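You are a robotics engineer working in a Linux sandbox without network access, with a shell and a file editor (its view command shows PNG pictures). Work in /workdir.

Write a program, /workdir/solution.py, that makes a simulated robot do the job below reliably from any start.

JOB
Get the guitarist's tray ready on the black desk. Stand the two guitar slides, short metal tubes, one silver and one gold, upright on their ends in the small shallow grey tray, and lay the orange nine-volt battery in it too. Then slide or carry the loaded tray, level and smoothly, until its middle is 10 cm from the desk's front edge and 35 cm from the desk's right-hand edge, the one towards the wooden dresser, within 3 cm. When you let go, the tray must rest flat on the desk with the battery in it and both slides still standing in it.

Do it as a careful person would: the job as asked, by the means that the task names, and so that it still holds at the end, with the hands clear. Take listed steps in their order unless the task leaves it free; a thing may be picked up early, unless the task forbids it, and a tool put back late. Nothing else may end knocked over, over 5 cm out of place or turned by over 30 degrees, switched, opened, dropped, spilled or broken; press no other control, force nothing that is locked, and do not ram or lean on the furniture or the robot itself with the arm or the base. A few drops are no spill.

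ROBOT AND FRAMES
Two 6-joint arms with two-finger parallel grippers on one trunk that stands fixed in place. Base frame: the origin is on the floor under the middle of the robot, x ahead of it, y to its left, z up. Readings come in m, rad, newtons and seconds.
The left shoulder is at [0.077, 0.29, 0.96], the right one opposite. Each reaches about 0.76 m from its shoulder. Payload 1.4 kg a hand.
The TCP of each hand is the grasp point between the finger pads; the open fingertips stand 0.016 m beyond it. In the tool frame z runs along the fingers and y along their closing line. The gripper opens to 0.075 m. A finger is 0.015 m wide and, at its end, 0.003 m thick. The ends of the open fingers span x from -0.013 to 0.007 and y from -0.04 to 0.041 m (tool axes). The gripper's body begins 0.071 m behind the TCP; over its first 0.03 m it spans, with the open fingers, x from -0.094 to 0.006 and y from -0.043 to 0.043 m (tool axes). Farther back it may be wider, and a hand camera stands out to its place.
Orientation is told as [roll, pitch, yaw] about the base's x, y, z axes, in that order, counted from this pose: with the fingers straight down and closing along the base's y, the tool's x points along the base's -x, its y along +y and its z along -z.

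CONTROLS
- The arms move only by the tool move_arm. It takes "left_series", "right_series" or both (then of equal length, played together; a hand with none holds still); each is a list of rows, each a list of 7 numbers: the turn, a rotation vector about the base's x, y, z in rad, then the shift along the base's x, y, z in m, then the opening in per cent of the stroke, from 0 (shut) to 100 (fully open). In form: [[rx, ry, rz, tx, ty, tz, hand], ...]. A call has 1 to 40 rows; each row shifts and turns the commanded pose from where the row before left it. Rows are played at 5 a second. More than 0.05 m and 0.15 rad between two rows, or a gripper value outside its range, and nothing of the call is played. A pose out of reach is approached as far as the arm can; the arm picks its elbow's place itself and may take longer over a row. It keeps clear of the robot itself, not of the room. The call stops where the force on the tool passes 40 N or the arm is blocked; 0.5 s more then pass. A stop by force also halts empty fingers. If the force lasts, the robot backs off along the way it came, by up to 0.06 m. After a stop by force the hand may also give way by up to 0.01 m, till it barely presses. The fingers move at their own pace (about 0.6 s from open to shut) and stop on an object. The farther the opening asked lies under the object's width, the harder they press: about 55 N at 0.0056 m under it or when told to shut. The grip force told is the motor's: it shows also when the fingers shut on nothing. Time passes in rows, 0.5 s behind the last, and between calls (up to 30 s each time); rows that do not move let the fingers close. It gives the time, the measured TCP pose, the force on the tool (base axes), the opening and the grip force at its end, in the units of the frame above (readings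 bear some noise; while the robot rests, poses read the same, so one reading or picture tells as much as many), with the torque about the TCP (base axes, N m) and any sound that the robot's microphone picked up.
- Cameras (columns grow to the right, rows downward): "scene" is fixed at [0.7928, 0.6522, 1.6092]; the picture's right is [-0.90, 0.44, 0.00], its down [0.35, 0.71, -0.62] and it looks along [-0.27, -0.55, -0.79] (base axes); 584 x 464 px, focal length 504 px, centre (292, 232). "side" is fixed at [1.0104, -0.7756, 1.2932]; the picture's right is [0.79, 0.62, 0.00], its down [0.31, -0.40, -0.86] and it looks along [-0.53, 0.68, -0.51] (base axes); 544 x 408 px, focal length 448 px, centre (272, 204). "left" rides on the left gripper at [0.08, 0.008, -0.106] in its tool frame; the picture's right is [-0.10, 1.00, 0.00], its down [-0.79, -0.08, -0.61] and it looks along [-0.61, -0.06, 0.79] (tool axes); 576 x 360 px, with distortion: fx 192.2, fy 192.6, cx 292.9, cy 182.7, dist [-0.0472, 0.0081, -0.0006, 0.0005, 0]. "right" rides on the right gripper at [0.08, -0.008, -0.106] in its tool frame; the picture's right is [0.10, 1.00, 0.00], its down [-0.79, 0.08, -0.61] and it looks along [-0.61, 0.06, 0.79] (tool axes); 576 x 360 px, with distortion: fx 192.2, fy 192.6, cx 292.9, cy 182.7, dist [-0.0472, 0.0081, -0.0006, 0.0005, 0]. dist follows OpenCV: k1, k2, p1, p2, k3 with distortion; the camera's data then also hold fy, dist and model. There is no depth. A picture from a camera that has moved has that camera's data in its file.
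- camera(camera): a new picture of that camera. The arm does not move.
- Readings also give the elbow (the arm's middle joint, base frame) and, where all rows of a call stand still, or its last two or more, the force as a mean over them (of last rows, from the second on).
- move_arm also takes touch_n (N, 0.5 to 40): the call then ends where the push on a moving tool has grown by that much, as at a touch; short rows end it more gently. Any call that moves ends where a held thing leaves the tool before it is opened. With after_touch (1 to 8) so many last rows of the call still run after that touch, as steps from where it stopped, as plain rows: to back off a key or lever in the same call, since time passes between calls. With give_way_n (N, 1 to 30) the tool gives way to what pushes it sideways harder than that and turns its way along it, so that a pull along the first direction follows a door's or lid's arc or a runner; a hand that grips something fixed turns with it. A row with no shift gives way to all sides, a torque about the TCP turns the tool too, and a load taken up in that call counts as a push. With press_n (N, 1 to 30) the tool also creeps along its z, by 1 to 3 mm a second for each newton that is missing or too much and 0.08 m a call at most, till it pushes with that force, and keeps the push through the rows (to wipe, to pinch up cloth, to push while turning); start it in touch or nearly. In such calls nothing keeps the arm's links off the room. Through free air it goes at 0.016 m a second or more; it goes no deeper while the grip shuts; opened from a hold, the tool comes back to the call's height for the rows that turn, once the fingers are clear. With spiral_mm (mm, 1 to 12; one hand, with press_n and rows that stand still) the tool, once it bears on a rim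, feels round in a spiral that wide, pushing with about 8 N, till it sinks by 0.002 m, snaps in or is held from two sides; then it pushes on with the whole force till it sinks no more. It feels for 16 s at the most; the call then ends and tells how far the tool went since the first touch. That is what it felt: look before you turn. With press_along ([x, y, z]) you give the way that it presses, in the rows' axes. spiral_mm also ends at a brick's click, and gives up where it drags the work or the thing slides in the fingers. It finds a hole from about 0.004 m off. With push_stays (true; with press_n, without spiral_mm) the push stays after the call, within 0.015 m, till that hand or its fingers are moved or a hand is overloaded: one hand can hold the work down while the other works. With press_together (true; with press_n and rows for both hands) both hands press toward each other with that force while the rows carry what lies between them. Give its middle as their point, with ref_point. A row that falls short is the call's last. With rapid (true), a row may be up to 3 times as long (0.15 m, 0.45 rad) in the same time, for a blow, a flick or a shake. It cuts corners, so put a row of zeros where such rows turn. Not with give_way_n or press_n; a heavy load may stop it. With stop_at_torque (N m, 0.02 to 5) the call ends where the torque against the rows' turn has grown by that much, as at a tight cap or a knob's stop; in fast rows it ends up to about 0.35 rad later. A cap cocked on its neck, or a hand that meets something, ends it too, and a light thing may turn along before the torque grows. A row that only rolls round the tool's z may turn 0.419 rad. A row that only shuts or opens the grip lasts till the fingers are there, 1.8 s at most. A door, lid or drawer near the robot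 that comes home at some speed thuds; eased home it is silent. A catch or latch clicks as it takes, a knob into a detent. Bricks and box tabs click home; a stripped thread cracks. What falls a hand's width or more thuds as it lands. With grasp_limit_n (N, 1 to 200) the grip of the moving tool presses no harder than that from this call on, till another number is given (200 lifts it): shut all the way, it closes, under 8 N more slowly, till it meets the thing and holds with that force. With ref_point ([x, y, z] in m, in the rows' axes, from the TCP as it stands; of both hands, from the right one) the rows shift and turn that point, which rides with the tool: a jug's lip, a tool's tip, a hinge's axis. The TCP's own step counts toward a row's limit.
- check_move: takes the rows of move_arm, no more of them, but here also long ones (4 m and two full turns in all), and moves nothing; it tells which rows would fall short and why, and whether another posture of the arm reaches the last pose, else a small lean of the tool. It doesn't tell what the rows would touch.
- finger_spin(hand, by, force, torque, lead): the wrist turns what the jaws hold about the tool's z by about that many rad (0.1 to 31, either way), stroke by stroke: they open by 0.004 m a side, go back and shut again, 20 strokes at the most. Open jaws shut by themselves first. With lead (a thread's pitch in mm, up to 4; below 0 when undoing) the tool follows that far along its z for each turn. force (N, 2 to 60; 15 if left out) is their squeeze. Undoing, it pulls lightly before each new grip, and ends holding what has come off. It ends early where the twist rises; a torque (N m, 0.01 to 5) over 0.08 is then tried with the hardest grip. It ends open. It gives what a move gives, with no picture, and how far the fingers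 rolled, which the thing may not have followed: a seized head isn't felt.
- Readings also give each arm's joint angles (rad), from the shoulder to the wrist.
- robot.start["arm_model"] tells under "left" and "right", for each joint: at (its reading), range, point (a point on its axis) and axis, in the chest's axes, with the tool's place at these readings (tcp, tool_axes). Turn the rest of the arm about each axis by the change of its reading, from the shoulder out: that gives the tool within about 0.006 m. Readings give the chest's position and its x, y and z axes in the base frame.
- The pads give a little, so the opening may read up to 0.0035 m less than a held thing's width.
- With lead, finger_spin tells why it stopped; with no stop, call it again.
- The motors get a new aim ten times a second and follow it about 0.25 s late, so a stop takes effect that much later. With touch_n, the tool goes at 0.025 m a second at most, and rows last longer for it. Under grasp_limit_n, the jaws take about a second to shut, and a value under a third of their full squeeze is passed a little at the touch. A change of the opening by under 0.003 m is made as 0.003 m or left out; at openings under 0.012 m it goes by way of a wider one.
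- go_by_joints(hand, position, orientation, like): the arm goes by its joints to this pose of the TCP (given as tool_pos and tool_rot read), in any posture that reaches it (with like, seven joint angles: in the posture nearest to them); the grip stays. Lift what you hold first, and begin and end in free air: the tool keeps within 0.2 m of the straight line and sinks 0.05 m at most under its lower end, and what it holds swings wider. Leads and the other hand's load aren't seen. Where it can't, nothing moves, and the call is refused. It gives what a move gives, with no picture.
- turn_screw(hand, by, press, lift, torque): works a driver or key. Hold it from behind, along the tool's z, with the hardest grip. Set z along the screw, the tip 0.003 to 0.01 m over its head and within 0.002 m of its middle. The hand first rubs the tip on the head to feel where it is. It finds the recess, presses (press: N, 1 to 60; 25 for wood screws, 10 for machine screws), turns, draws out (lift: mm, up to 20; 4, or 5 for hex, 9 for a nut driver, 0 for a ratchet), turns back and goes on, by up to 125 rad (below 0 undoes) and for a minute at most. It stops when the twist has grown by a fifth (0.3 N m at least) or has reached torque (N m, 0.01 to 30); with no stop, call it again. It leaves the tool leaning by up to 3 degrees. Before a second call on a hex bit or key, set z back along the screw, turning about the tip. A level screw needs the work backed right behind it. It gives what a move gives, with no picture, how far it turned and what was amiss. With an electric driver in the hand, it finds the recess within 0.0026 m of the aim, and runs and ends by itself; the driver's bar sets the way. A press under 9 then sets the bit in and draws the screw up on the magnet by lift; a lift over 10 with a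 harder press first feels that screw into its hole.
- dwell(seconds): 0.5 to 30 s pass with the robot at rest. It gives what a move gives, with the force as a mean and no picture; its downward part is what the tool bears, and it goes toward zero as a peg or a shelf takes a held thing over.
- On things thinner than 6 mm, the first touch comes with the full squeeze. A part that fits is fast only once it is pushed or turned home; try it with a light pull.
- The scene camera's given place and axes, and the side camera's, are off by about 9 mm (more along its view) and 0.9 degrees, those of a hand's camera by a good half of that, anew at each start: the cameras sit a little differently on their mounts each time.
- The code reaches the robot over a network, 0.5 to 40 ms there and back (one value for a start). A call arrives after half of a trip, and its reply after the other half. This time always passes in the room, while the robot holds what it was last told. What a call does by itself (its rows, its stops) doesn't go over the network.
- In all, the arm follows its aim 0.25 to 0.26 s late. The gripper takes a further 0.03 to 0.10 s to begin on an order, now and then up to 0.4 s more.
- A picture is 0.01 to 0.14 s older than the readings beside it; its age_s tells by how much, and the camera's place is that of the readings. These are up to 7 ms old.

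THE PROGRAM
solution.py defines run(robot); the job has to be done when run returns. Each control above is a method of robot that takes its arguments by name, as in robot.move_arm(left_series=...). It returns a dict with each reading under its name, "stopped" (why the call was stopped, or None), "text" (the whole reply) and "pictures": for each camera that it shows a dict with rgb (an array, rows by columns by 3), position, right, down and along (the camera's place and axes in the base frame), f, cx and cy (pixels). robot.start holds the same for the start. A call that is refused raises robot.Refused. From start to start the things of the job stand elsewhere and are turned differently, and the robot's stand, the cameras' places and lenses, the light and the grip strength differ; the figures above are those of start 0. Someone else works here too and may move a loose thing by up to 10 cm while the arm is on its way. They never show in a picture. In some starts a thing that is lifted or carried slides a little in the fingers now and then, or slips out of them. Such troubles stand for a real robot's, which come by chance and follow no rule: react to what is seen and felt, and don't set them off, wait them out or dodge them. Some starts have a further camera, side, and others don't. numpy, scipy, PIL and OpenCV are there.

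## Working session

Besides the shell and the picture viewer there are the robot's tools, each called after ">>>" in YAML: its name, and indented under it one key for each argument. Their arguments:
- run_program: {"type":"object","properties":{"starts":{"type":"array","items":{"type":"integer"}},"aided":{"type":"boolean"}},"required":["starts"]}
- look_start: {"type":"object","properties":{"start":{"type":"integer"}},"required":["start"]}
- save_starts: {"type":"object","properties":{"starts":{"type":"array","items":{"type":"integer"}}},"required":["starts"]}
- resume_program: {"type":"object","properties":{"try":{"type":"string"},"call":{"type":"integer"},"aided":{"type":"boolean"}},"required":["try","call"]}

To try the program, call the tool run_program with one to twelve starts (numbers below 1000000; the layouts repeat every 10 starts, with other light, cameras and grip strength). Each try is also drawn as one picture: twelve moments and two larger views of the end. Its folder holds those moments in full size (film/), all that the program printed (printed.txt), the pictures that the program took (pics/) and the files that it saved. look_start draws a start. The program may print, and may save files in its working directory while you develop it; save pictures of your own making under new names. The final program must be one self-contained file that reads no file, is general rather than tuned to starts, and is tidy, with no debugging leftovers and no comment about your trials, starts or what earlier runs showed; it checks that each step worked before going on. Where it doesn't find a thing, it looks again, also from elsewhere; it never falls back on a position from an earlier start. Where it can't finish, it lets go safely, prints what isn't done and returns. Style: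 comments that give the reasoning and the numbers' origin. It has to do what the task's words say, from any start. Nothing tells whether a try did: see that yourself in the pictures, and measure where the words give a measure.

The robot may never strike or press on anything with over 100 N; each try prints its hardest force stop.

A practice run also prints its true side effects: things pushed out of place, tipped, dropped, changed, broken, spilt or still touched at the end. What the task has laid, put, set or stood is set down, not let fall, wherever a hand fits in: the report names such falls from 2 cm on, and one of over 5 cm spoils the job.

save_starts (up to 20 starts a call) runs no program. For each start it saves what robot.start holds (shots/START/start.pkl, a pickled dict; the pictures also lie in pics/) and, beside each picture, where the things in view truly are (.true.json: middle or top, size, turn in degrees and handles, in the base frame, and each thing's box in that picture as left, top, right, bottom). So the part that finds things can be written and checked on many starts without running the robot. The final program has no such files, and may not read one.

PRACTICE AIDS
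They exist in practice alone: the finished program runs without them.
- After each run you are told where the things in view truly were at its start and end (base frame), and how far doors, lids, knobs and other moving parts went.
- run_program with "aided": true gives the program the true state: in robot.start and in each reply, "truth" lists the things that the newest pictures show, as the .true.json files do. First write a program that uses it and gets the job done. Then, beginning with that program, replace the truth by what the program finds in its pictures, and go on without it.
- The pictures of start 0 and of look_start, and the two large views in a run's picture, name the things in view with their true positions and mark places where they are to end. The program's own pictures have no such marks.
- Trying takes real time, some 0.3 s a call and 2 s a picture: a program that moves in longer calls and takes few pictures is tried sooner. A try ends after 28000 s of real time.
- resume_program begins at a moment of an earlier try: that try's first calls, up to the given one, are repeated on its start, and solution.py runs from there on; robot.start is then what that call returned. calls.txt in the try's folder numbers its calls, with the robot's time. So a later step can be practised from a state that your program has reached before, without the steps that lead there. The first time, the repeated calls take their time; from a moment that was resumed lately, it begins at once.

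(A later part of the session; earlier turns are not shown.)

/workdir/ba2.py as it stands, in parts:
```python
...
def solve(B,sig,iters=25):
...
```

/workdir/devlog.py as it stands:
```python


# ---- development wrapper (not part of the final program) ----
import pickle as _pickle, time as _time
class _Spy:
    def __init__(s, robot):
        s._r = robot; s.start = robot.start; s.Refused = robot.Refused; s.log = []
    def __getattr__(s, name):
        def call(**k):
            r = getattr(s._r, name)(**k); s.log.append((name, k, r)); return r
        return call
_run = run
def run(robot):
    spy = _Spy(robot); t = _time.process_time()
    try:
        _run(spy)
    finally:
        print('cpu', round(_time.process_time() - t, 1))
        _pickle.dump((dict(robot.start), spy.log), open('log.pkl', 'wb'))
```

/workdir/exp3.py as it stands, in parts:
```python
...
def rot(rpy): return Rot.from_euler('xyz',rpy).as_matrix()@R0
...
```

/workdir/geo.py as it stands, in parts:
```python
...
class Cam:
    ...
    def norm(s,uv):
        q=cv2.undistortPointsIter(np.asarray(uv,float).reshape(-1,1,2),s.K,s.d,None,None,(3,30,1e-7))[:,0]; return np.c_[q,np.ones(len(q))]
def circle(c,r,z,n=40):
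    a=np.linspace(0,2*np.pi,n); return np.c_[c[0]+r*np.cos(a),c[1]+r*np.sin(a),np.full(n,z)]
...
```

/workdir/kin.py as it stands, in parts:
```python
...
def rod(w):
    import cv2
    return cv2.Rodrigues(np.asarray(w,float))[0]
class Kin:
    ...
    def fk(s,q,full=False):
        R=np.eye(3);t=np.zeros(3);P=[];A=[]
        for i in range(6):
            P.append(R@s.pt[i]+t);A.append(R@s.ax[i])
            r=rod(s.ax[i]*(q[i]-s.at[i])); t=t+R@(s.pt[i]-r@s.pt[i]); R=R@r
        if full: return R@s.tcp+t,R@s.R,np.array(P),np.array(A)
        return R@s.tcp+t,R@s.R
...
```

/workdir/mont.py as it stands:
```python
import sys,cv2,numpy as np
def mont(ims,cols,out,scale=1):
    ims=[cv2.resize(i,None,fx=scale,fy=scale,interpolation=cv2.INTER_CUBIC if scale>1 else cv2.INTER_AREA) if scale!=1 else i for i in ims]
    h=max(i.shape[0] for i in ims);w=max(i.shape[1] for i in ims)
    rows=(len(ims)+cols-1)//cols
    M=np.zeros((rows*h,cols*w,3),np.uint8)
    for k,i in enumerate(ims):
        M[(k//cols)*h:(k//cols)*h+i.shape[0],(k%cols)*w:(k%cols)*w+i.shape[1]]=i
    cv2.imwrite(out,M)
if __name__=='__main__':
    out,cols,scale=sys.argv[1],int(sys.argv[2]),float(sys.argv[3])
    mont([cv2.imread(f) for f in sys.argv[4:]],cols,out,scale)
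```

>>> run_program:
  starts: [0,1,2,3,4,5,7,8]
  aided: true

```text
start 0: the program ran to its end; ended at 55 s after 65 calls; force stops 0; side effects: none; picture: runs/004_start0/film.png
truly, at the start (base frame, m): guitar slide middle [0.576, 0.049, 0.785], turned -177.0 degrees; cell tray middle [0.563, -0.114, 0.767], turned -90.0 degrees; guitar slide middle [0.558, 0.172, 0.785], turned -59.0 degrees; nine volt battery middle [0.559, 0.114, 0.768], turned 97.0 degrees; desk top top [0.545, -0.015, 0.76], turned -90.0 degrees; acoustic guitar low e tuning peg middle [0.31, -0.494, 1.045], turned to 0.0 degrees (shut -720.0, open 720.0); acoustic guitar a string tuning peg middle [0.319, -0.499, 1.084], turned to 0.0 degrees (shut -720.0, open 720.0); acoustic guitar d string tuning peg middle [0.329, -0.503, 1.124], turned to 0.0 degrees (shut -720.0, open 720.0)
truly, at the end (base frame, m): guitar slide middle [0.576, 0.049, 0.785], turned -177.0 degrees; cell tray middle [0.563, -0.114, 0.767], turned -90.0 degrees; guitar slide middle [0.558, 0.172, 0.785], turned -59.0 degrees; nine volt battery middle [0.559, 0.114, 0.768], turned 97.0 degrees; desk top top [0.545, -0.015, 0.76], turned -90.0 degrees; acoustic guitar low e tuning peg middle [0.31, -0.494, 1.045], turned to 0.0 degrees (shut -720.0, open 720.0); acoustic guitar a string tuning peg middle [0.319, -0.499, 1.084], turned to 0.0 degrees (shut -720.0, open 720.0); acoustic guitar d string tuning peg middle [0.329, -0.503, 1.124], turned to 0.0 degrees (shut -720.0, open 720.0); fader controller play button middle [0.711, -0.189, 0.798], slid to -0.0 (shut 0.0, open 0.002); fader controller record button middle [0.722, -0.221, 0.799], slid to -0.0 (shut 0.0, open 0.002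); fader controller rewind button middle [0.718, -0.156, 0.799], slid to -0.0 (shut 0.0, open 0.002); click fader middle [0.705, -0.091, 0.802], slid to -0.0 (shut 0.0, open 0.1); fader controller marker button middle [0.758, -0.212, 0.803], slid to -0.0 (shut 0.0, open 0.002); fader controller stop button middle [0.757, -0.175, 0.803], slid to -0.0 (shut 0.0, open 0.002)
truly, parts that move: acoustic guitar low e tuning peg turns from -720 (shut) to 720 (open) degrees: 0 at the start, 0 to 0 on the way, 0 at the end; acoustic guitar a string tuning peg turns from -720 (shut) to 720 (open) degrees: 0 at the start, 0 to 0 on the way, 0 at the end; acoustic guitar d string tuning peg turns from -720 (shut) to 720 (open) degrees: 0 at the start, 0 to 0 on the way, 0 at the end; fader controller play button slides from 0 (shut) to 2 (open) mm: -0 at the start, -0 to -0 on the way, -0 at the end; fader controller record button slides from 0 (shut) to 2 (open) mm: -0 at the start, -0 to -0 on the way, -0 at the end; fader controller rewind button slides from 0 (shut) to 2 (open) mm: -0 at the start, -0 to -0 on the way, -0 at the end; click fader slides from 0 (shut) to 100 (open) mm: -0 at the start, -0 to -0 on the way, -0 at the end; fader controller new button slides from 0 (shut) to 2 (open) mm: -0 at the start, -0 to -0 on the way, -0 at the end
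go right [ 0.563 -0.114  0.89 ] err [ -4.2  -1.  -16.9] None clock: 47.6
left_tool_pos: [0.3608, 0.2809, 0.9584]
left_tool_rot: [0.005, -0.265, 0.002]
left_force: [1.6, -0.6, -0.3]
left_moment: [0.04, -0.09, 0.06]
left_width: 0.075
left_grip_force: 0.0
left_joi
cpu 0.3

start 1: the program ran to its end; ended at 54 s after 65 calls; force stops 0; side effects: none; picture: runs/004_start1/film.png
truly, at the start (base frame, m): guitar slide middle [0.507, 0.071, 0.785], turned 50.0 degrees; cell tray middle [0.518, -0.138, 0.767], turned -90.0 degrees; guitar slide middle [0.503, 0.128, 0.785], turned -109.0 degrees; nine volt battery middle [0.5, 0.299, 0.768], turned -145.0 degrees; desk top top [0.495, -0.065, 0.76], turned -90.0 degrees; fader controller new button middle [0.69, 0.037, 0.802], slid to -0.0 (shut 0.0, open 0.002); fader controller loop button middle [0.719, 0.038, 0.805], slid to -0.0 (shut 0.0, open 0.002); click fader middle [0.655, -0.141, 0.802], slid to -0.0 (shut 0.0, open 0.1); desk pull-out board middle [0.64, -0.05, 0.717], slid to 0.0 (shut 0.0, open 0.26)
truly, at the end (base frame, m): guitar slide middle [0.507, 0.071, 0.785], turned 50.0 degrees; cell tray middle [0.518, -0.138, 0.767], turned -90.0 degrees; guitar slide middle [0.503, 0.128, 0.785], turned -109.0 degrees; nine volt battery middle [0.5, 0.299, 0.768], turned -145.0 degrees; desk top top [0.495, -0.065, 0.76], turned -90.0 degrees; acoustic guitar low e tuning peg middle [0.26, -0.544, 1.045], turned to 0.0 degrees (shut -720.0, open 720.0); acoustic guitar a string tuning peg middle [0.269, -0.549, 1.084], turned to 0.0 degrees (shut -720.0, open 720.0); acoustic guitar d string tuning peg middle [0.279, -0.553, 1.124], turned to 0.0 degrees (shut -720.0,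 open 720.0); fader controller play button middle [0.661, -0.239, 0.798], slid to -0.0 (shut 0.0, open 0.002); fader controller record button middle [0.672, -0.271, 0.799], slid to -0.0 (shut 0.0, open 0.002); fader controller rewind button middle [0.668, -0.206, 0.799], slid to -0.0 (shut 0.0, open 0.002); click fader middle [0.655, -0.141, 0.802], slid to -0.0 (shut 0.0, open 0.1); fader controller marker button middle [0.708, -0.262, 0.803], slid to -0.0 (shut 0.0, open 0.002); fader controller stop button middle [0.707, -0.225, 0.803], slid to -0.0 (shut 0.0, open 0.002); master fader middle [0.728, -0.163, 0.809], slid to 0.072 (shut 0.0, open 0.1); laptop space bar middle [0.74, 0.336, 0.799], slid to -0.0 (shut 0.0, open 0.002)
truly, parts that move: fader controller new button slides from 0 (shut) to 2 (open) mm: -0 at the start, -0 to -0 on the way, -0 at the end; fader controller loop button slides from 0 (shut) to 2 (open) mm: -0 at the start, -0 to -0 on the way, -0 at the end; click fader slides from 0 (shut) to 100 (open) mm: -0 at the start, -0 to -0 on the way, -0 at the end; desk pull-out board slides from 0 (shut) to 260 (open) mm: 0 at the start, 0 to 0 on the way, 0 at the end; acoustic guitar low e tuning peg turns from -720 (shut) to 720 (open) degrees: 0 at the start, 0 to 0 on the way, 0 at the end; acoustic guitar a string tuning peg turns from -720 (shut) to 720 (open) degrees: 0 at the start, 0 to 0 on the way, 0 at the end; acoustic guitar d string tuning peg turns from -720 (shut) to 720 (open) degrees: 0 at the start, 0 to 0 on the way, 0 at the end; fader controller play button slides from 0 (shut) to 2 (open) mm: -0 at the start, -0 to -0 on the way, -0 at the end
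cpu 0.3

start 2: the program ran to its end; ended at 55 s after 65 calls; force stops 0; side effects: none; picture: runs/004_start2/film.png
truly, at the start (base frame, m): guitar slide middle [0.507, 0.05, 0.785], turned 29.0 degrees; cell tray middle [0.513, -0.18, 0.767], turned -90.0 degrees; guitar slide middle [0.498, 0.122, 0.785], turned 100.0 degrees; nine volt battery middle [0.473, 0.306, 0.768], turned 99.0 degrees; desk top top [0.495, -0.065, 0.76], turned -90.0 degrees; click fader middle [0.655, -0.141, 0.802], slid to -0.0 (shut 0.0, open 0.1); fader controller rewind button middle [0.668, -0.206, 0.799], slid to -0.0 (shut 0.0, open 0.002); fader controller play button middle [0.661, -0.239, 0.798], slid to -0.0 (shut 0.0, open 0.002); acoustic guitar low e tuning peg middle [0.26, -0.544, 1.045], turned to 0.0 degrees (shut -720.0, open 720.0); fader controller record button middle [0.672, -0.271, 0.799], slid to -0.0 (shut 0.0, open 0.002); desk pull-out board middle [0.64, -0.05, 0.717], slid to 0.0 (shut 0.0, open 0.26); fader controller new button middle [0.69, 0.037, 0.802], slid to -0.0 (shut 0.0, open 0.002); bass fader middle [0.698, -0.066, 0.807], slid to 0.045 (shut 0.0, open 0.1); keys fader middle [0.702, -0.041, 0.807], slid to 0.05 (shut 0.0, open 0.1); echo fader middle [0.714, -0.114, 0.808], slid to 0.06 (shut 0.0, open 0.1); fader controller stop button middle [0.707, -0.225, 0.803], slid to -0.0 (shut 0.0, open 0.002)
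truly, at the end (base frame, m): guitar slide middle [0.507, 0.05, 0.785], turned 29.0 degrees; cell tray middle [0.513, -0.18, 0.767], turned -90.0 degrees; guitar slide middle [0.498, 0.122, 0.785], turned 100.0 degrees; nine volt battery middle [0.473, 0.306, 0.768], turned 99.0 degrees; desk top top [0.495, -0.065, 0.76], turned -90.0 degrees; acoustic guitar low e tuning peg middle [0.26, -0.544, 1.045], turned to 0.0 degrees (shut -720.0, open 720.0); acoustic guitar d string tuning peg middle [0.279, -0.553, 1.124], turned to 0.0 degrees (shut -720.0, open 720.0); fader controller play button middle [0.661, -0.239, 0.798], slid to -0.0 (shut 0.0, open 0.002); fader controller record button middle [0.672, -0.271, 0.799], slid to -0.0 (shut 0.0, open 0.002); fader controller rewind button middle [0.668, -0.206, 0.799], slid to -0.0 (shut 0.0, open 0.002); click fader middle [0.655, -0.141, 0.802], slid to -0.0 (shut 0.0, open 0.1); fader controller marker button middle [0.708, -0.262, 0.803], slid to -0.0 (shut 0.0, open 0.002); fader controller stop button middle [0.707, -0.225, 0.803], slid to -0.0 (shut 0.0, open 0.002); master fader middle [0.728, -0.163, 0.809], slid to 0.072 (shut 0.0, open 0.1); laptop space bar middle [0.74, 0.336, 0.799], slid to -0.0 (shut 0.0, open 0.002); echo fader middle [0.714, -0.114, 0.808], slid to 0.06 (shut 0.0, open 0.1)
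truly, parts that move: click fader slides from 0 (shut) to 100 (open) mm: -0 at the start, -0 to -0 on the way, -0 at the end; fader controller rewind button slides from 0 (shut) to 2 (open) mm: -0 at the start, -0 to -0 on the way, -0 at the end; fader controller play button slides from 0 (shut) to 2 (open) mm: -0 at the start, -0 to -0 on the way, -0 at the end; acoustic guitar low e tuning peg turns from -720 (shut) to 720 (open) degrees: 0 at the start, 0 to 0 on the way, 0 at the end; fader controller record button slides from 0 (shut) to 2 (open) mm: -0 at the start, -0 to -0 on the way, -0 at the end; desk pull-out board slides from 0 (shut) to 260 (open) mm: 0 at the start, 0 to 0 on the way, 0 at the end; fader controller new button slides from 0 (shut) to 2 (open) mm: -0 at the start, -0 to -0 on the way, -0 at the end; bass fader slides from 0 (shut) to 100 (open) mm: 45 at the start, 45 to 45 on the way, 45 at the end
cpu 0.3

start 3: the program ran to its end; ended at 54 s after 65 calls; force stops 0; side effects: none; picture: runs/004_start3/film.png
truly, at the start (base frame, m): guitar slide middle [0.555, 0.094, 0.785], turned -159.0 degrees; cell tray middle [0.555, -0.005, 0.767], turned -90.0 degrees; guitar slide middle [0.56, 0.214, 0.785], turned -104.0 degrees; nine volt battery middle [0.541, 0.277, 0.768], turned -146.0 degrees; desk top top [0.545, -0.015, 0.76], turned -90.0 degrees; acoustic guitar low e tuning peg middle [0.31, -0.494, 1.045], turned to 0.0 degrees (shut -720.0, open 720.0); acoustic guitar a string tuning peg middle [0.319, -0.498, 1.084], turned to 0.0 degrees (shut -720.0, open 720.0); acoustic guitar d string tuning peg middle [0.329, -0.503, 1.124], turned to 0.0 degrees (shut -720.0, open 720.0)
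truly, at the end (base frame, m): guitar slide middle [0.555, 0.094, 0.785], turned -159.0 degrees; cell tray middle [0.555, -0.005, 0.767], turned -90.0 degrees; guitar slide middle [0.56, 0.214, 0.785], turned -104.0 degrees; nine volt battery middle [0.515, 0.321, 0.768], turned -146.0 degrees; desk top top [0.545, -0.015, 0.76], turned -90.0 degrees; acoustic guitar low e tuning peg middle [0.31, -0.494, 1.045], turned to 0.0 degrees (shut -720.0, open 720.0); acoustic guitar a string tuning peg middle [0.319, -0.498, 1.084], turned to 0.0 degrees (shut -720.0, open 720.0); acoustic guitar d string tuning peg middle [0.329, -0.503, 1.124], turned to 0.0 degrees (shut -720.0, open 720.0); fader controller play button middle [0.711, -0.189, 0.798], slid to -0.0 (shut 0.0, open 0.002); fader controller record button middle [0.722, -0.221, 0.799], slid to -0.0 (shut 0.0, open 0.002); fader controller rewind button middle [0.718, -0.156, 0.799], slid to -0.0 (shut 0.0, open 0.002); click fader middle [0.705, -0.09, 0.802], slid to -0.0 (shut 0.0, open 0.1); fader controller marker button middle [0.758, -0.212, 0.803], slid to -0.0 (shut 0.0, open 0.002); fader controller stop button middle [0.757, -0.175, 0.803], slid to -0.0 (shut 0.0, open 0.002)
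truly, parts that move: acoustic guitar low e tuning peg turns from -720 (shut) to 720 (open) degrees: 0 at the start, 0 to 0 on the way, 0 at the end; acoustic guitar a string tuning peg turns from -720 (shut) to 720 (open) degrees: 0 at the start, 0 to 0 on the way, 0 at the end; acoustic guitar d string tuning peg turns from -720 (shut) to 720 (open) degrees: 0 at the start, 0 to 0 on the way, 0 at the end; fader controller play button slides from 0 (shut) to 2 (open) mm: -0 at the start, -0 to -0 on the way, -0 at the end; fader controller record button slides from 0 (shut) to 2 (open) mm: -0 at the start, -0 to -0 on the way, -0 at the end; fader controller rewind button slides from 0 (shut) to 2 (open) mm: -0 at the start, -0 to -0 on the way, -0 at the end; fader controller new button slides from 0 (shut) to 2 (open) mm: -0 at the start, -0 to -0 on the way, -0 at the end; desk pull-out board slides from 0 (shut) to 260 (open) mm: 0 at the start, 0 to 0 on the way, 0 at the end
cpu 0.3

start 4: the program ran to its end; ended at 54 s after 65 calls; force stops 0; side effects: none; picture: runs/004_start4/film.png
truly, at the start (base frame, m): guitar slide middle [0.505, 0.093, 0.785], turned -93.0 degrees; cell tray middle [0.508, -0.004, 0.767], turned -90.0 degrees; guitar slide middle [0.503, 0.16, 0.785], turned -131.0 degrees; nine volt battery middle [0.487, 0.214, 0.768], turned -6.0 degrees; desk top top [0.495, -0.015, 0.76], turned -90.0 degrees; click fader middle [0.655, -0.091, 0.802], slid to -0.0 (shut 0.0, open 0.1); fader controller new button middle [0.69, 0.087, 0.802], slid to -0.0 (shut 0.0, open 0.002); acoustic guitar low e tuning peg middle [0.26, -0.494, 1.045], turned to 0.0 degrees (shut -720.0, open 720.0); fader controller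 rewind button middle [0.668, -0.156, 0.799], slid to -0.0 (shut 0.0, open 0.002); fader controller play button middle [0.661, -0.189, 0.798], slid to -0.0 (shut 0.0, open 0.002); desk pull-out board middle [0.64, 0.0, 0.717], slid to 0.0 (shut 0.0, open 0.26)
truly, at the end (base frame, m): guitar slide middle [0.505, 0.093, 0.785], turned -93.0 degrees; cell tray middle [0.462, -0.081, 0.767], turned -90.0 degrees; guitar slide middle [0.503, 0.16, 0.785], turned -131.0 degrees; nine volt battery middle [0.487, 0.214, 0.768], turned -6.0 degrees; desk top top [0.495, -0.015, 0.76], turned -90.0 degrees; acoustic guitar low e tuning peg middle [0.26, -0.494, 1.045], turned to 0.0 degrees (shut -720.0, open 720.0); acoustic guitar d string tuning peg middle [0.279, -0.503, 1.124], turned to 0.0 degrees (shut -720.0, open 720.0); fader controller play button middle [0.661, -0.189, 0.798], slid to -0.0 (shut 0.0, open 0.002); fader controller record button middle [0.672, -0.221, 0.799], slid to -0.0 (shut 0.0, open 0.002); fader controller rewind button middle [0.668, -0.156, 0.799], slid to -0.0 (shut 0.0, open 0.002); click fader middle [0.655, -0.091, 0.802], slid to -0.0 (shut 0.0, open 0.1); fader controller marker button middle [0.708, -0.212, 0.803], slid to -0.0 (shut 0.0, open 0.002); fader controller stop button middle [0.707, -0.175, 0.803], slid to -0.0 (shut 0.0, open 0.002); computer mouse middle [0.695, -0.432, 0.777], turned -82.0 degrees; fader controller new button middle [0.69, 0.087, 0.802], slid to -0.0 (shut 0.0, open 0.002); laptop space bar middle [0.74, 0.386, 0.799], slid to -0.0 (shut 0.0, open 0.002)
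truly, parts that move: click fader slides from 0 (shut) to 100 (open) mm: -0 at the start, -0 to -0 on the way, -0 at the end; fader controller new button slides from 0 (shut) to 2 (open) mm: -0 at the start, -0 to -0 on the way, -0 at the end; acoustic guitar low e tuning peg turns from -720 (shut) to 720 (open) degrees: 0 at the start, 0 to 0 on the way, 0 at the end; fader controller rewind button slides from 0 (shut) to 2 (open) mm: -0 at the start, -0 to -0 on the way, -0 at the end; fader controller play button slides from 0 (shut) to 2 (open) mm: -0 at the start, -0 to -0 on the way, -0 at the end; desk pull-out board slides from 0 (shut) to 260 (open) mm: 0 at the start, 0 to 0 on the way, 0 at the end; acoustic guitar d string tuning peg turns from -720 (shut) to 720 (open) degrees: 0 at the start, 0 to 0 on the way, 0 at the end; fader controller record button slides from 0 (shut) to 2 (open) mm: -0 at the start, -0 to -0 on the way, -0 at the end
cpu 0.3

start 5: the program ran to its end; ended at 52 s after 65 calls; force stops 0; side effects: none; picture: runs/004_start5/film.png
truly, at the start (base frame, m): guitar slide middle [0.511, -0.009, 0.785], turned 51.0 degrees; cell tray middle [0.495, -0.135, 0.767], turned -90.0 degrees; guitar slide middle [0.512, 0.099, 0.785], turned 37.0 degrees; nine volt battery middle [0.501, 0.213, 0.768], turned -19.0 degrees; desk top top [0.495, -0.115, 0.76], turned -90.0 degrees; click fader middle [0.655, -0.191, 0.802], slid to -0.0 (shut 0.0, open 0.1); fader controller new button middle [0.69, -0.013, 0.802], slid to -0.0 (shut 0.0, open 0.002); desk pull-out board middle [0.64, -0.1, 0.717], slid to 0.0 (shut 0.0, open 0.26); fader controller rewind button middle [0.668, -0.256, 0.799], slid to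 -0.0 (shut 0.0, open 0.002); bass fader middle [0.698, -0.116, 0.807], slid to 0.045 (shut 0.0, open 0.1); fader controller play button middle [0.661, -0.289, 0.798], slid to -0.0 (shut 0.0, open 0.002); keys fader middle [0.702, -0.091, 0.807], slid to 0.05 (shut 0.0, open 0.1); fader controller loop button middle [0.719, -0.012, 0.805], slid to -0.0 (shut 0.0, open 0.002); echo fader middle [0.714, -0.164, 0.808], slid to 0.06 (shut 0.0, open 0.1); vocal fader middle [0.72, -0.041, 0.809], slid to 0.07 (shut 0.0, open 0.1)
truly, at the end (base frame, m): guitar slide middle [0.511, -0.009, 0.785], turned 51.0 degrees; cell tray middle [0.515, -0.22, 0.767], turned -90.0 degrees; guitar slide middle [0.512, 0.099, 0.785], turned 37.0 degrees; nine volt battery middle [0.501, 0.213, 0.768], turned -19.0 degrees; desk top top [0.495, -0.115, 0.76], turned -90.0 degrees; fader controller play button middle [0.661, -0.289, 0.798], slid to -0.0 (shut 0.0, open 0.002); click fader middle [0.655, -0.191, 0.802], slid to -0.0 (shut 0.0, open 0.1); acoustic guitar low e tuning peg middle [0.26, -0.594, 1.045], turned to 0.0 degrees (shut -720.0, open 720.0); fader controller rewind button middle [0.668, -0.256, 0.799], slid to -0.0 (shut 0.0, open 0.002); fader controller record button middle [0.672, -0.321, 0.799], slid to -0.0 (shut 0.0, open 0.002); acoustic guitar a string tuning peg middle [0.269, -0.599, 1.084], turned to 0.0 degrees (shut -720.0, open 720.0); acoustic guitar d string tuning peg middle [0.279, -0.603, 1.124], turned to 0.0 degrees (shut -720.0, open 720.0); fader controller stop button middle [0.707, -0.275, 0.803], slid to -0.0 (shut 0.0, open 0.002); fader controller marker button middle [0.708, -0.312, 0.803], slid to -0.0 (shut 0.0, open 0.002); echo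 fader middle [0.714, -0.164, 0.808], slid to 0.06 (shut 0.0, open 0.1); master fader middle [0.728, -0.213, 0.809], slid to 0.072 (shut 0.0, open 0.1)
truly, parts that move: click fader slides from 0 (shut) to 100 (open) mm: -0 at the start, -0 to -0 on the way, -0 at the end; fader controller new button slides from 0 (shut) to 2 (open) mm: -0 at the start, -0 to -0 on the way, -0 at the end; desk pull-out board slides from 0 (shut) to 260 (open) mm: 0 at the start, 0 to 0 on the way, 0 at the end; fader controller rewind button slides from 0 (shut) to 2 (open) mm: -0 at the start, -0 to -0 on the way, -0 at the end; bass fader slides from 0 (shut) to 100 (open) mm: 45 at the start, 45 to 45 on the way, 45 at the end; fader controller play button slides from 0 (shut) to 2 (open) mm: -0 at the start, -0 to -0 on the way, -0 at the end; keys fader slides from 0 (shut) to 100 (open) mm: 50 at the start, 50 to 50 on the way, 50 at the end; fader controller loop button slides from 0 (shut) to 2 (open) mm: -0 at the start, -0 to -0 on the way, -0 at the end
cpu 0.3

start 7: the program ran to its end; ended at 55 s after 65 calls; force stops 0; side effects: none; picture: runs/004_start7/film.png
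truly, at the start (base frame, m): guitar slide middle [0.502, -0.003, 0.785], turned 123.0 degrees; cell tray middle [0.5, -0.184, 0.767], turned -90.0 degrees; guitar slide middle [0.495, 0.075, 0.785], turned -71.0 degrees; nine volt battery middle [0.436, 0.31, 0.768], turned 112.0 degrees; desk top top [0.495, -0.065, 0.76], turned -90.0 degrees; click fader middle [0.655, -0.141, 0.802], slid to -0.0 (shut 0.0, open 0.1); fader controller play button middle [0.661, -0.239, 0.798], slid to -0.0 (shut 0.0, open 0.002); fader controller rewind button middle [0.668, -0.206, 0.799], slid to -0.0 (shut 0.0, open 0.002); fader controller record button middle [0.672, -0.271, 0.799], slid to -0.0 (shut 0.0, open 0.002); acoustic guitar low e tuning peg middle [0.26, -0.544, 1.045], turned to 0.0 degrees (shut -720.0, open 720.0); acoustic guitar a string tuning peg middle [0.269, -0.549, 1.084], turned to 0.0 degrees (shut -720.0, open 720.0); fader controller stop button middle [0.707, -0.225, 0.803], slid to -0.0 (shut 0.0, open 0.002); fader controller marker button middle [0.708, -0.262, 0.803], slid to -0.0 (shut 0.0, open 0.002); bass fader middle [0.698, -0.066, 0.807], slid to 0.045 (shut 0.0, open 0.1); acoustic guitar d string tuning peg middle [0.279, -0.553, 1.124], turned to 0.0 degrees (shut -720.0, open 720.0); echo fader middle [0.714, -0.114, 0.808], slid to 0.06 (shut 0.0, open 0.1)
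truly, at the end (base frame, m): guitar slide middle [0.502, -0.003, 0.785], turned 123.0 degrees; cell tray middle [0.5, -0.184, 0.767], turned -90.0 degrees; guitar slide middle [0.495, 0.075, 0.785], turned -71.0 degrees; nine volt battery middle [0.436, 0.31, 0.768], turned 112.0 degrees; desk top top [0.495, -0.065, 0.76], turned -90.0 degrees; acoustic guitar low e tuning peg middle [0.26, -0.544, 1.045], turned to 0.0 degrees (shut -720.0, open 720.0); acoustic guitar a string tuning peg middle [0.269, -0.549, 1.084], turned to 0.0 degrees (shut -720.0, open 720.0); acoustic guitar d string tuning peg middle [0.279, -0.553, 1.124], turned to 0.0 degrees (shut -720.0, open 720.0); fader controller play button middle [0.661, -0.239, 0.798], slid to -0.0 (shut 0.0, open 0.002); fader controller record button middle [0.672, -0.271, 0.799], slid to -0.0 (shut 0.0, open 0.002); fader controller rewind button middle [0.668, -0.206, 0.799], slid to -0.0 (shut 0.0, open 0.002); click fader middle [0.655, -0.141, 0.802], slid to -0.0 (shut 0.0, open 0.1); fader controller marker button middle [0.708, -0.262, 0.803], slid to -0.0 (shut 0.0, open 0.002); fader controller stop button middle [0.707, -0.225, 0.803], slid to -0.0 (shut 0.0, open 0.002); acoustic guitar high e tuning peg middle [0.216, -0.649, 1.044], turned to -0.0 degrees (shut -720.0, open 720.0); master fader middle [0.728, -0.163, 0.809], slid to 0.072 (shut 0.0, open 0.1)
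truly, parts that move: click fader slides from 0 (shut) to 100 (open) mm: -0 at the start, -0 to -0 on the way, -0 at the end; fader controller play button slides from 0 (shut) to 2 (open) mm: -0 at the start, -0 to -0 on the way, -0 at the end; fader controller rewind button slides from 0 (shut) to 2 (open) mm: -0 at the start, -0 to -0 on the way, -0 at the end; fader controller record button slides from 0 (shut) to 2 (open) mm: -0 at the start, -0 to -0 on the way, -0 at the end; acoustic guitar low e tuning peg turns from -720 (shut) to 720 (open) degrees: 0 at the start, 0 to 0 on the way, 0 at the end; acoustic guitar a string tuning peg turns from -720 (shut) to 720 (open) degrees: 0 at the start, 0 to 0 on the way, 0 at the end; fader controller stop button slides from 0 (shut) to 2 (open) mm: -0 at the start, -0 to -0 on the way, -0 at the end; fader controller marker button slides from 0 (shut) to 2 (open) mm: -0 at the start, -0 to -0 on the way, -0 at the end
cpu 0.3

start 8: the program ran to its end; ended at 53 s after 65 calls; force stops 0; side effects: none; picture: runs/004_start8/film.png
truly, at the start (base frame, m): guitar slide middle [0.514, -0.003, 0.785], turned 102.0 degrees; cell tray middle [0.525, -0.183, 0.767], turned -90.0 degrees; guitar slide middle [0.508, 0.09, 0.785], turned 30.0 degrees; nine volt battery middle [0.444, 0.239, 0.768], turned -24.0 degrees; desk top top [0.495, -0.115, 0.76], turned -90.0 degrees; fader controller new button middle [0.69, -0.013, 0.802], slid to -0.0 (shut 0.0, open 0.002); click fader middle [0.655, -0.191, 0.802], slid to -0.0 (shut 0.0, open 0.1); acoustic guitar low e tuning peg middle [0.26, -0.594, 1.045], turned to 0.0 degrees (shut -720.0, open 720.0); fader controller loop button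 middle [0.719, -0.012, 0.805], slid to -0.0 (shut 0.0, open 0.002); fader controller rewind button middle [0.668, -0.256, 0.799], slid to -0.0 (shut 0.0, open 0.002); fader controller play button middle [0.661, -0.289, 0.798], slid to -0.0 (shut 0.0, open 0.002); acoustic guitar a string tuning peg middle [0.269, -0.599, 1.084], turned to 0.0 degrees (shut -720.0, open 720.0)
truly, at the end (base frame, m): guitar slide middle [0.514, -0.003, 0.785], turned 102.0 degrees; cell tray middle [0.491, -0.248, 0.767], turned -90.0 degrees; guitar slide middle [0.508, 0.09, 0.785], turned 30.0 degrees; nine volt battery middle [0.444, 0.239, 0.768], turned -24.0 degrees; desk top top [0.495, -0.115, 0.76], turned -90.0 degrees; acoustic guitar low e tuning peg middle [0.26, -0.594, 1.045], turned to 0.0 degrees (shut -720.0, open 720.0); fader controller play button middle [0.661, -0.289, 0.798], slid to -0.0 (shut 0.0, open 0.002); click fader middle [0.655, -0.191, 0.802], slid to -0.0 (shut 0.0, open 0.1); fader controller rewind button middle [0.668, -0.256, 0.799], slid to -0.0 (shut 0.0, open 0.002); fader controller record button middle [0.672, -0.321, 0.799], slid to -0.0 (shut 0.0, open 0.002); acoustic guitar a string tuning peg middle [0.269, -0.599, 1.084], turned to 0.0 degrees (shut -720.0, open 720.0); acoustic guitar d string tuning peg middle [0.279, -0.603, 1.124], turned to 0.0 degrees (shut -720.0, open 720.0); fader controller stop button middle [0.707, -0.275, 0.803], slid to -0.0 (shut 0.0, open 0.002); fader controller marker button middle [0.708, -0.312, 0.803], slid to -0.0 (shut 0.0, open 0.002); echo fader middle [0.714, -0.164, 0.808], slid to 0.06 (shut 0.0, open 0.1); master fader middle [0.728, -0.213, 0.809], slid to 0.072 (shut 0.0, open 0.1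)
truly, parts that move: fader controller new button slides from 0 (shut) to 2 (open) mm: -0 at the start, -0 to -0 on the way, -0 at the end; click fader slides from 0 (shut) to 100 (open) mm: -0 at the start, -0 to -0 on the way, -0 at the end; acoustic guitar low e tuning peg turns from -720 (shut) to 720 (open) degrees: 0 at the start, 0 to 0 on the way, 0 at the end; fader controller loop button slides from 0 (shut) to 2 (open) mm: -0 at the start, -0 to -0 on the way, -0 at the end; fader controller rewind button slides from 0 (shut) to 2 (open) mm: -0 at the start, -0 to -0 on the way, -0 at the end; fader controller play button slides from 0 (shut) to 2 (open) mm: -0 at the start, -0 to -0 on the way, -0 at the end; acoustic guitar a string tuning peg turns from -720 (shut) to 720 (open) degrees: 0 at the start, 0 to 0 on the way, 0 at the end; acoustic guitar d string tuning peg turns from -720 (shut) to 720 (open) degrees: 0 at the start, 0 to 0 on the way, 0 at the end
cpu 0.3
```

```bash
cd /workdir
python3 - <<'E'
import pickle,glob
from kin import *
np.set_printoptions(suppress=True,linewidth=200,precision=1)
for f in sorted(glob.glob('runs/004*/log.pkl')):
    S,log=pickle.load(open(f,'rb'))
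    K={h:Kin(S,h) for h in('left','right')}
    cmd={h:[np.array(S[h+'_tool_pos']),rot(S[h+'_tool_rot'])] for h in K}
    q={h:K[h].at for h in K}; D={h:[] for h in K}
    prev={}; last=None
    for n,k,r in log:
        if n=='move_arm':
            h=list(k)[0][:-7]; rows=np.array(k[h+'_series']); cmd[h]=[cmd[h][0]+rows[:,3:6].sum(0),rod(rows[:,:3].sum(0))@cmd[h][1]]
            qn=np.array(r[h+'_joint angles'])[[0,1,3,4,5,6]]; p,R,P,A=K[h].fk(qn,True); J=np.r_[np.cross(A,p-P).T,A.T]
            d=np.linalg.solve(J,np.r_[cmd[h][0]-r[h+'_tool_pos'],Rot.from_matrix(cmd[h][1]@rot(r[h+'_tool_rot']).T).as_rotvec()])
            D[h].append((qn-q[h],d)); q[h]=qn; last=(h,r[h+'_tool_pos'],r['clock'])
        for t in r.get('truth',[]):
            if t['name'] in('cell tray','nine volt battery'):
                if t['name'] in prev and prev[t['name']]!=t['centre']: print('  moved',t['name'],prev[t['name']],t['centre'],n,last)
                prev[t['name']]=t['centre']
    for h in K:
        dq=np.array([a for a,b in D[h]]); d=np.array([b for a,b in D[h]])*1e3
        print(f[5:15],h[0],'up',np.array([np.median(d[dq[:,j]>.03,j]) for j in range(6)]),'down',np.array([np.median(d[dq[:,j]<-.03,j]) for j in range(6)]),'sd',np.array([np.std(d[dq[:,j]>.03,j]) for j in range(6)]))
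E
```

```text
004_start0 l up [1.7 8.6 7.7 8.5 4.  3.8] down [ -1.6 -11.7 -19.1  -6.2  -6.3  -4.2] sd [2.8 4.6 6.3 6.3 2.3 3.4]
004_start0 r up [-0.8 12.2  2.4  9.9  6.4  8.3] down [  0.2  -6.4 -18.8  -5.4  -5.5  -5.1] sd [3.8 5.7 8.8 6.7 1.7 4.6]
004_start1 l up [ 2.7 10.2 11.   7.   4.1  6.8] down [ -6.4 -11.6 -11.3  -9.1  -7.   -5.5] sd [1.6 4.9 8.5 4.8 3.5 6.5]
004_start1 r up [ 3.6 13.6 -4.1 12.4  6.   3.6] down [ -4.1  -3.7 -26.2  -0.7  -6.2  -4.2] sd [1.1 6.5 7.1 6.4 2.4 4.1]
004_start2 l up [ 1.2 10.5  5.3  6.   4.4  6.2] down [ -0.7 -10.8  -9.1  -6.1  -4.   -5.5] sd [2.7 3.9 5.7 3.6 2.1 1.6]
004_start2 r up [ 2.2 12.2  4.8  9.8  4.   3.5] down [  2.3  -7.9 -19.   -5.2  -2.6  -4.8] sd [2.3 3.2 4.  5.1 0.7 3. ]
  moved nine volt battery [0.541, 0.277, 0.768] [0.539, 0.281, 0.769] move_arm ('left', [0.5434, 0.2775, 0.8363], 15.3)
  moved nine volt battery [0.539, 0.281, 0.769] [0.515, 0.321, 0.768] move_arm ('left', [0.5391, 0.2772, 0.8826], 16.4)
004_start3 l up [ 1.  13.9  1.  12.2  5.8  4.3] down [ -1.1  -7.2 -24.2  -3.9  -4.3  -7.4] sd [1.3 6.1 4.4 6.9 2.1 8.8]
004_start3 r up [0.9 7.7 5.5 8.2 4.8 0.5] down [ -6.  -10.  -13.8  -6.5  -5.4  -3.3] sd [2.3 2.2 4.8 9.1 2.9 7. ]
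  moved cell tray [0.508, -0.004, 0.767] [0.492, -0.031, 0.767] move_arm ('right', [0.51, -0.0029, 0.8298], 46.5)
  moved cell tray [0.492, -0.031, 0.767] [0.487, -0.039, 0.767] camera ('right', [0.51, -0.0029, 0.8298], 46.5)
  moved cell tray [0.487, -0.039, 0.767] [0.462, -0.081, 0.767] move_arm ('right', [0.5068, -0.0056, 0.8874], 47.6)
004_start4 l up [ 2.  11.8  5.2  8.   3.8  4.4] down [ -3.3  -9.5 -13.5  -4.4  -8.9  -5.2] sd [1.3 5.  5.  4.3 2.  4.4]
004_start4 r up [-0.5  6.2  4.1  4.3  4.1  3.3] down [ -2.8 -11.1  -7.2  -7.   -6.8  -3. ] sd [ 2.2  3.6 11.4  5.9  1.7  4.1]
  moved cell tray [0.495, -0.135, 0.767] [0.515, -0.22, 0.767] move_arm ('left', [0.4945, -0.1338, 0.8791], 26.8)
004_start5 l up [ 1.   8.8  1.7 10.5  3.9  4.4] down [ -3.   -8.9 -13.    0.5  -5.2  -6.4] sd [ 2.   6.  11.8  4.6  2.6  5.2]
004_start5 r up [ 2.1 16.2 -1.8  6.6  5.5  7.6] down [ -3.1  -6.7 -14.7   2.1  -9.4  -5.8] sd [1.  3.9 8.  8.6 2.4 7.2]
004_start7 l up [ 1.1 13.2  2.9  7.   2.3 -0.8] down [ -3.2 -13.8 -10.2  -4.8  -6.1  -8.6] sd [2.  4.5 9.9 6.5 2.1 4. ]
004_start7 r up [ 5.8 12.1  5.2  8.4  7.1  5.4] down [ -1.7 -11.3 -10.4  -3.4  -4.4  -3.4] sd [1.6 3.9 5.  4.  0.7 3.6]
  moved cell tray [0.525, -0.183, 0.767] [0.51, -0.211, 0.767] move_arm ('right', [0.5261, -0.1839, 0.8261], 45.7)
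  moved cell tray [0.51, -0.211, 0.767] [0.509, -0.214, 0.767] camera ('right', [0.5261, -0.1839, 0.8261], 45.7)
  moved cell tray [0.509, -0.214, 0.767] [0.491, -0.248, 0.767] move_arm ('right', [0.5244, -0.184, 0.8818], 46.8)
004_start8 l up [ 3.2 13.2  6.7  9.1  3.5  7.3] down [ -5.8 -13.1 -11.3  -5.1  -6.4  -4. ] sd [4.2 4.5 8.  7.3 1.  5.7]
004_start8 r up [ 1.1  9.6 -2.  11.1  6.8 -0.7] down [ -8.4  -7.9 -16.4  -4.1  -8.7  -7.3] sd [3.9 7.3 8.5 6.4 3.1 6.8]
```

```bash
cd /workdir; cat > fing.py <<'E'
import pickle,glob
from geo import *
from kin import *
from mont import mont
# resample every picture to a common pinhole view, then average: only the gripper stays sharp
Kc=np.array([[700.,0,560],[0,700.,150],[0,0,1]]); size=(1120,640)
ims=[]
for f,h in (('runs/004_start0','left'),('runs/004_start2','left'),('runs/004_start3','right'),('runs/004_start7','right')):
    S,log=pickle.load(open(f+'/log.pkl','rb'))
    P=[r['pictures'][h] for n,k,r in log if n=='camera' and k['camera']==h][:8]
    c0=Cam(S['pictures'][h]); Rt=rot(S[h+'_tool_rot']); Rm=Rt.T@c0.R; tm=Rt.T@(c0.t-S[h+'_tool_pos'])
    E=0
    for p in P:
        g=cv2.GaussianBlur(np.sqrt(p['rgb'].astype(np.float32)+4),(0,0),.7); gx=cv2.Sobel(g,-1,1,0);gy=cv2.Sobel(g,-1,0,1)
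        a=(gx*gx-gy*gy).sum(2);b=(2*gx*gy).sum(2);m=np.sqrt((gx*gx+gy*gy).sum(2)); n=m*(cv2.GaussianBlur(m,(0,0),2.5)+np.median(m))+1e-6
        E=E+np.dstack([a/n,b/n])/len(P)
    E=np.clip(np.linalg.norm(E,axis=2)*200,0,255).astype(np.uint8)
    mx,my=cv2.initUndistortRectifyMap(c0.K,c0.d,None,Kc,size,cv2.CV_32FC1)
    im=cv2.cvtColor(cv2.remap(E,mx,my,cv2.INTER_CUBIC),cv2.COLOR_GRAY2BGR)
    for s in(-1,1):
        for x,y,z in[(.006,.0375,.016),(.006,.0375,0),(.006,.0375,-.02),(.006,.0375,-.04),(.006,.0375,-.06),(-.009,.0375,.016)]:
            q=Kc@(Rm.T@(np.array([x,s*y,z])-tm)); cv2.circle(im,tuple((q[:2]/q[2]).round().astype(int)),3,(0,255,0) if x>0 else (0,0,255),-1)
    print(h,tm.round(4),c0.K[[0,1,0,1],[0,1,2,2]]); ims.append(im)
mont(ims,2,'tmp/a.png',.8)
E
python3 fing.py
```

```text
left [ 0.0791  0.0071 -0.1071] [192.2 192.6 292.9 182.7]
left [ 0.08    0.0081 -0.1068] [192.2 192.6 292.9 182.7]
right [ 0.0793 -0.0073 -0.1065] [192.2 192.6 292.9 182.7]
right [ 0.0801 -0.0082 -0.1066] [192.2 192.6 292.9 182.7]
```

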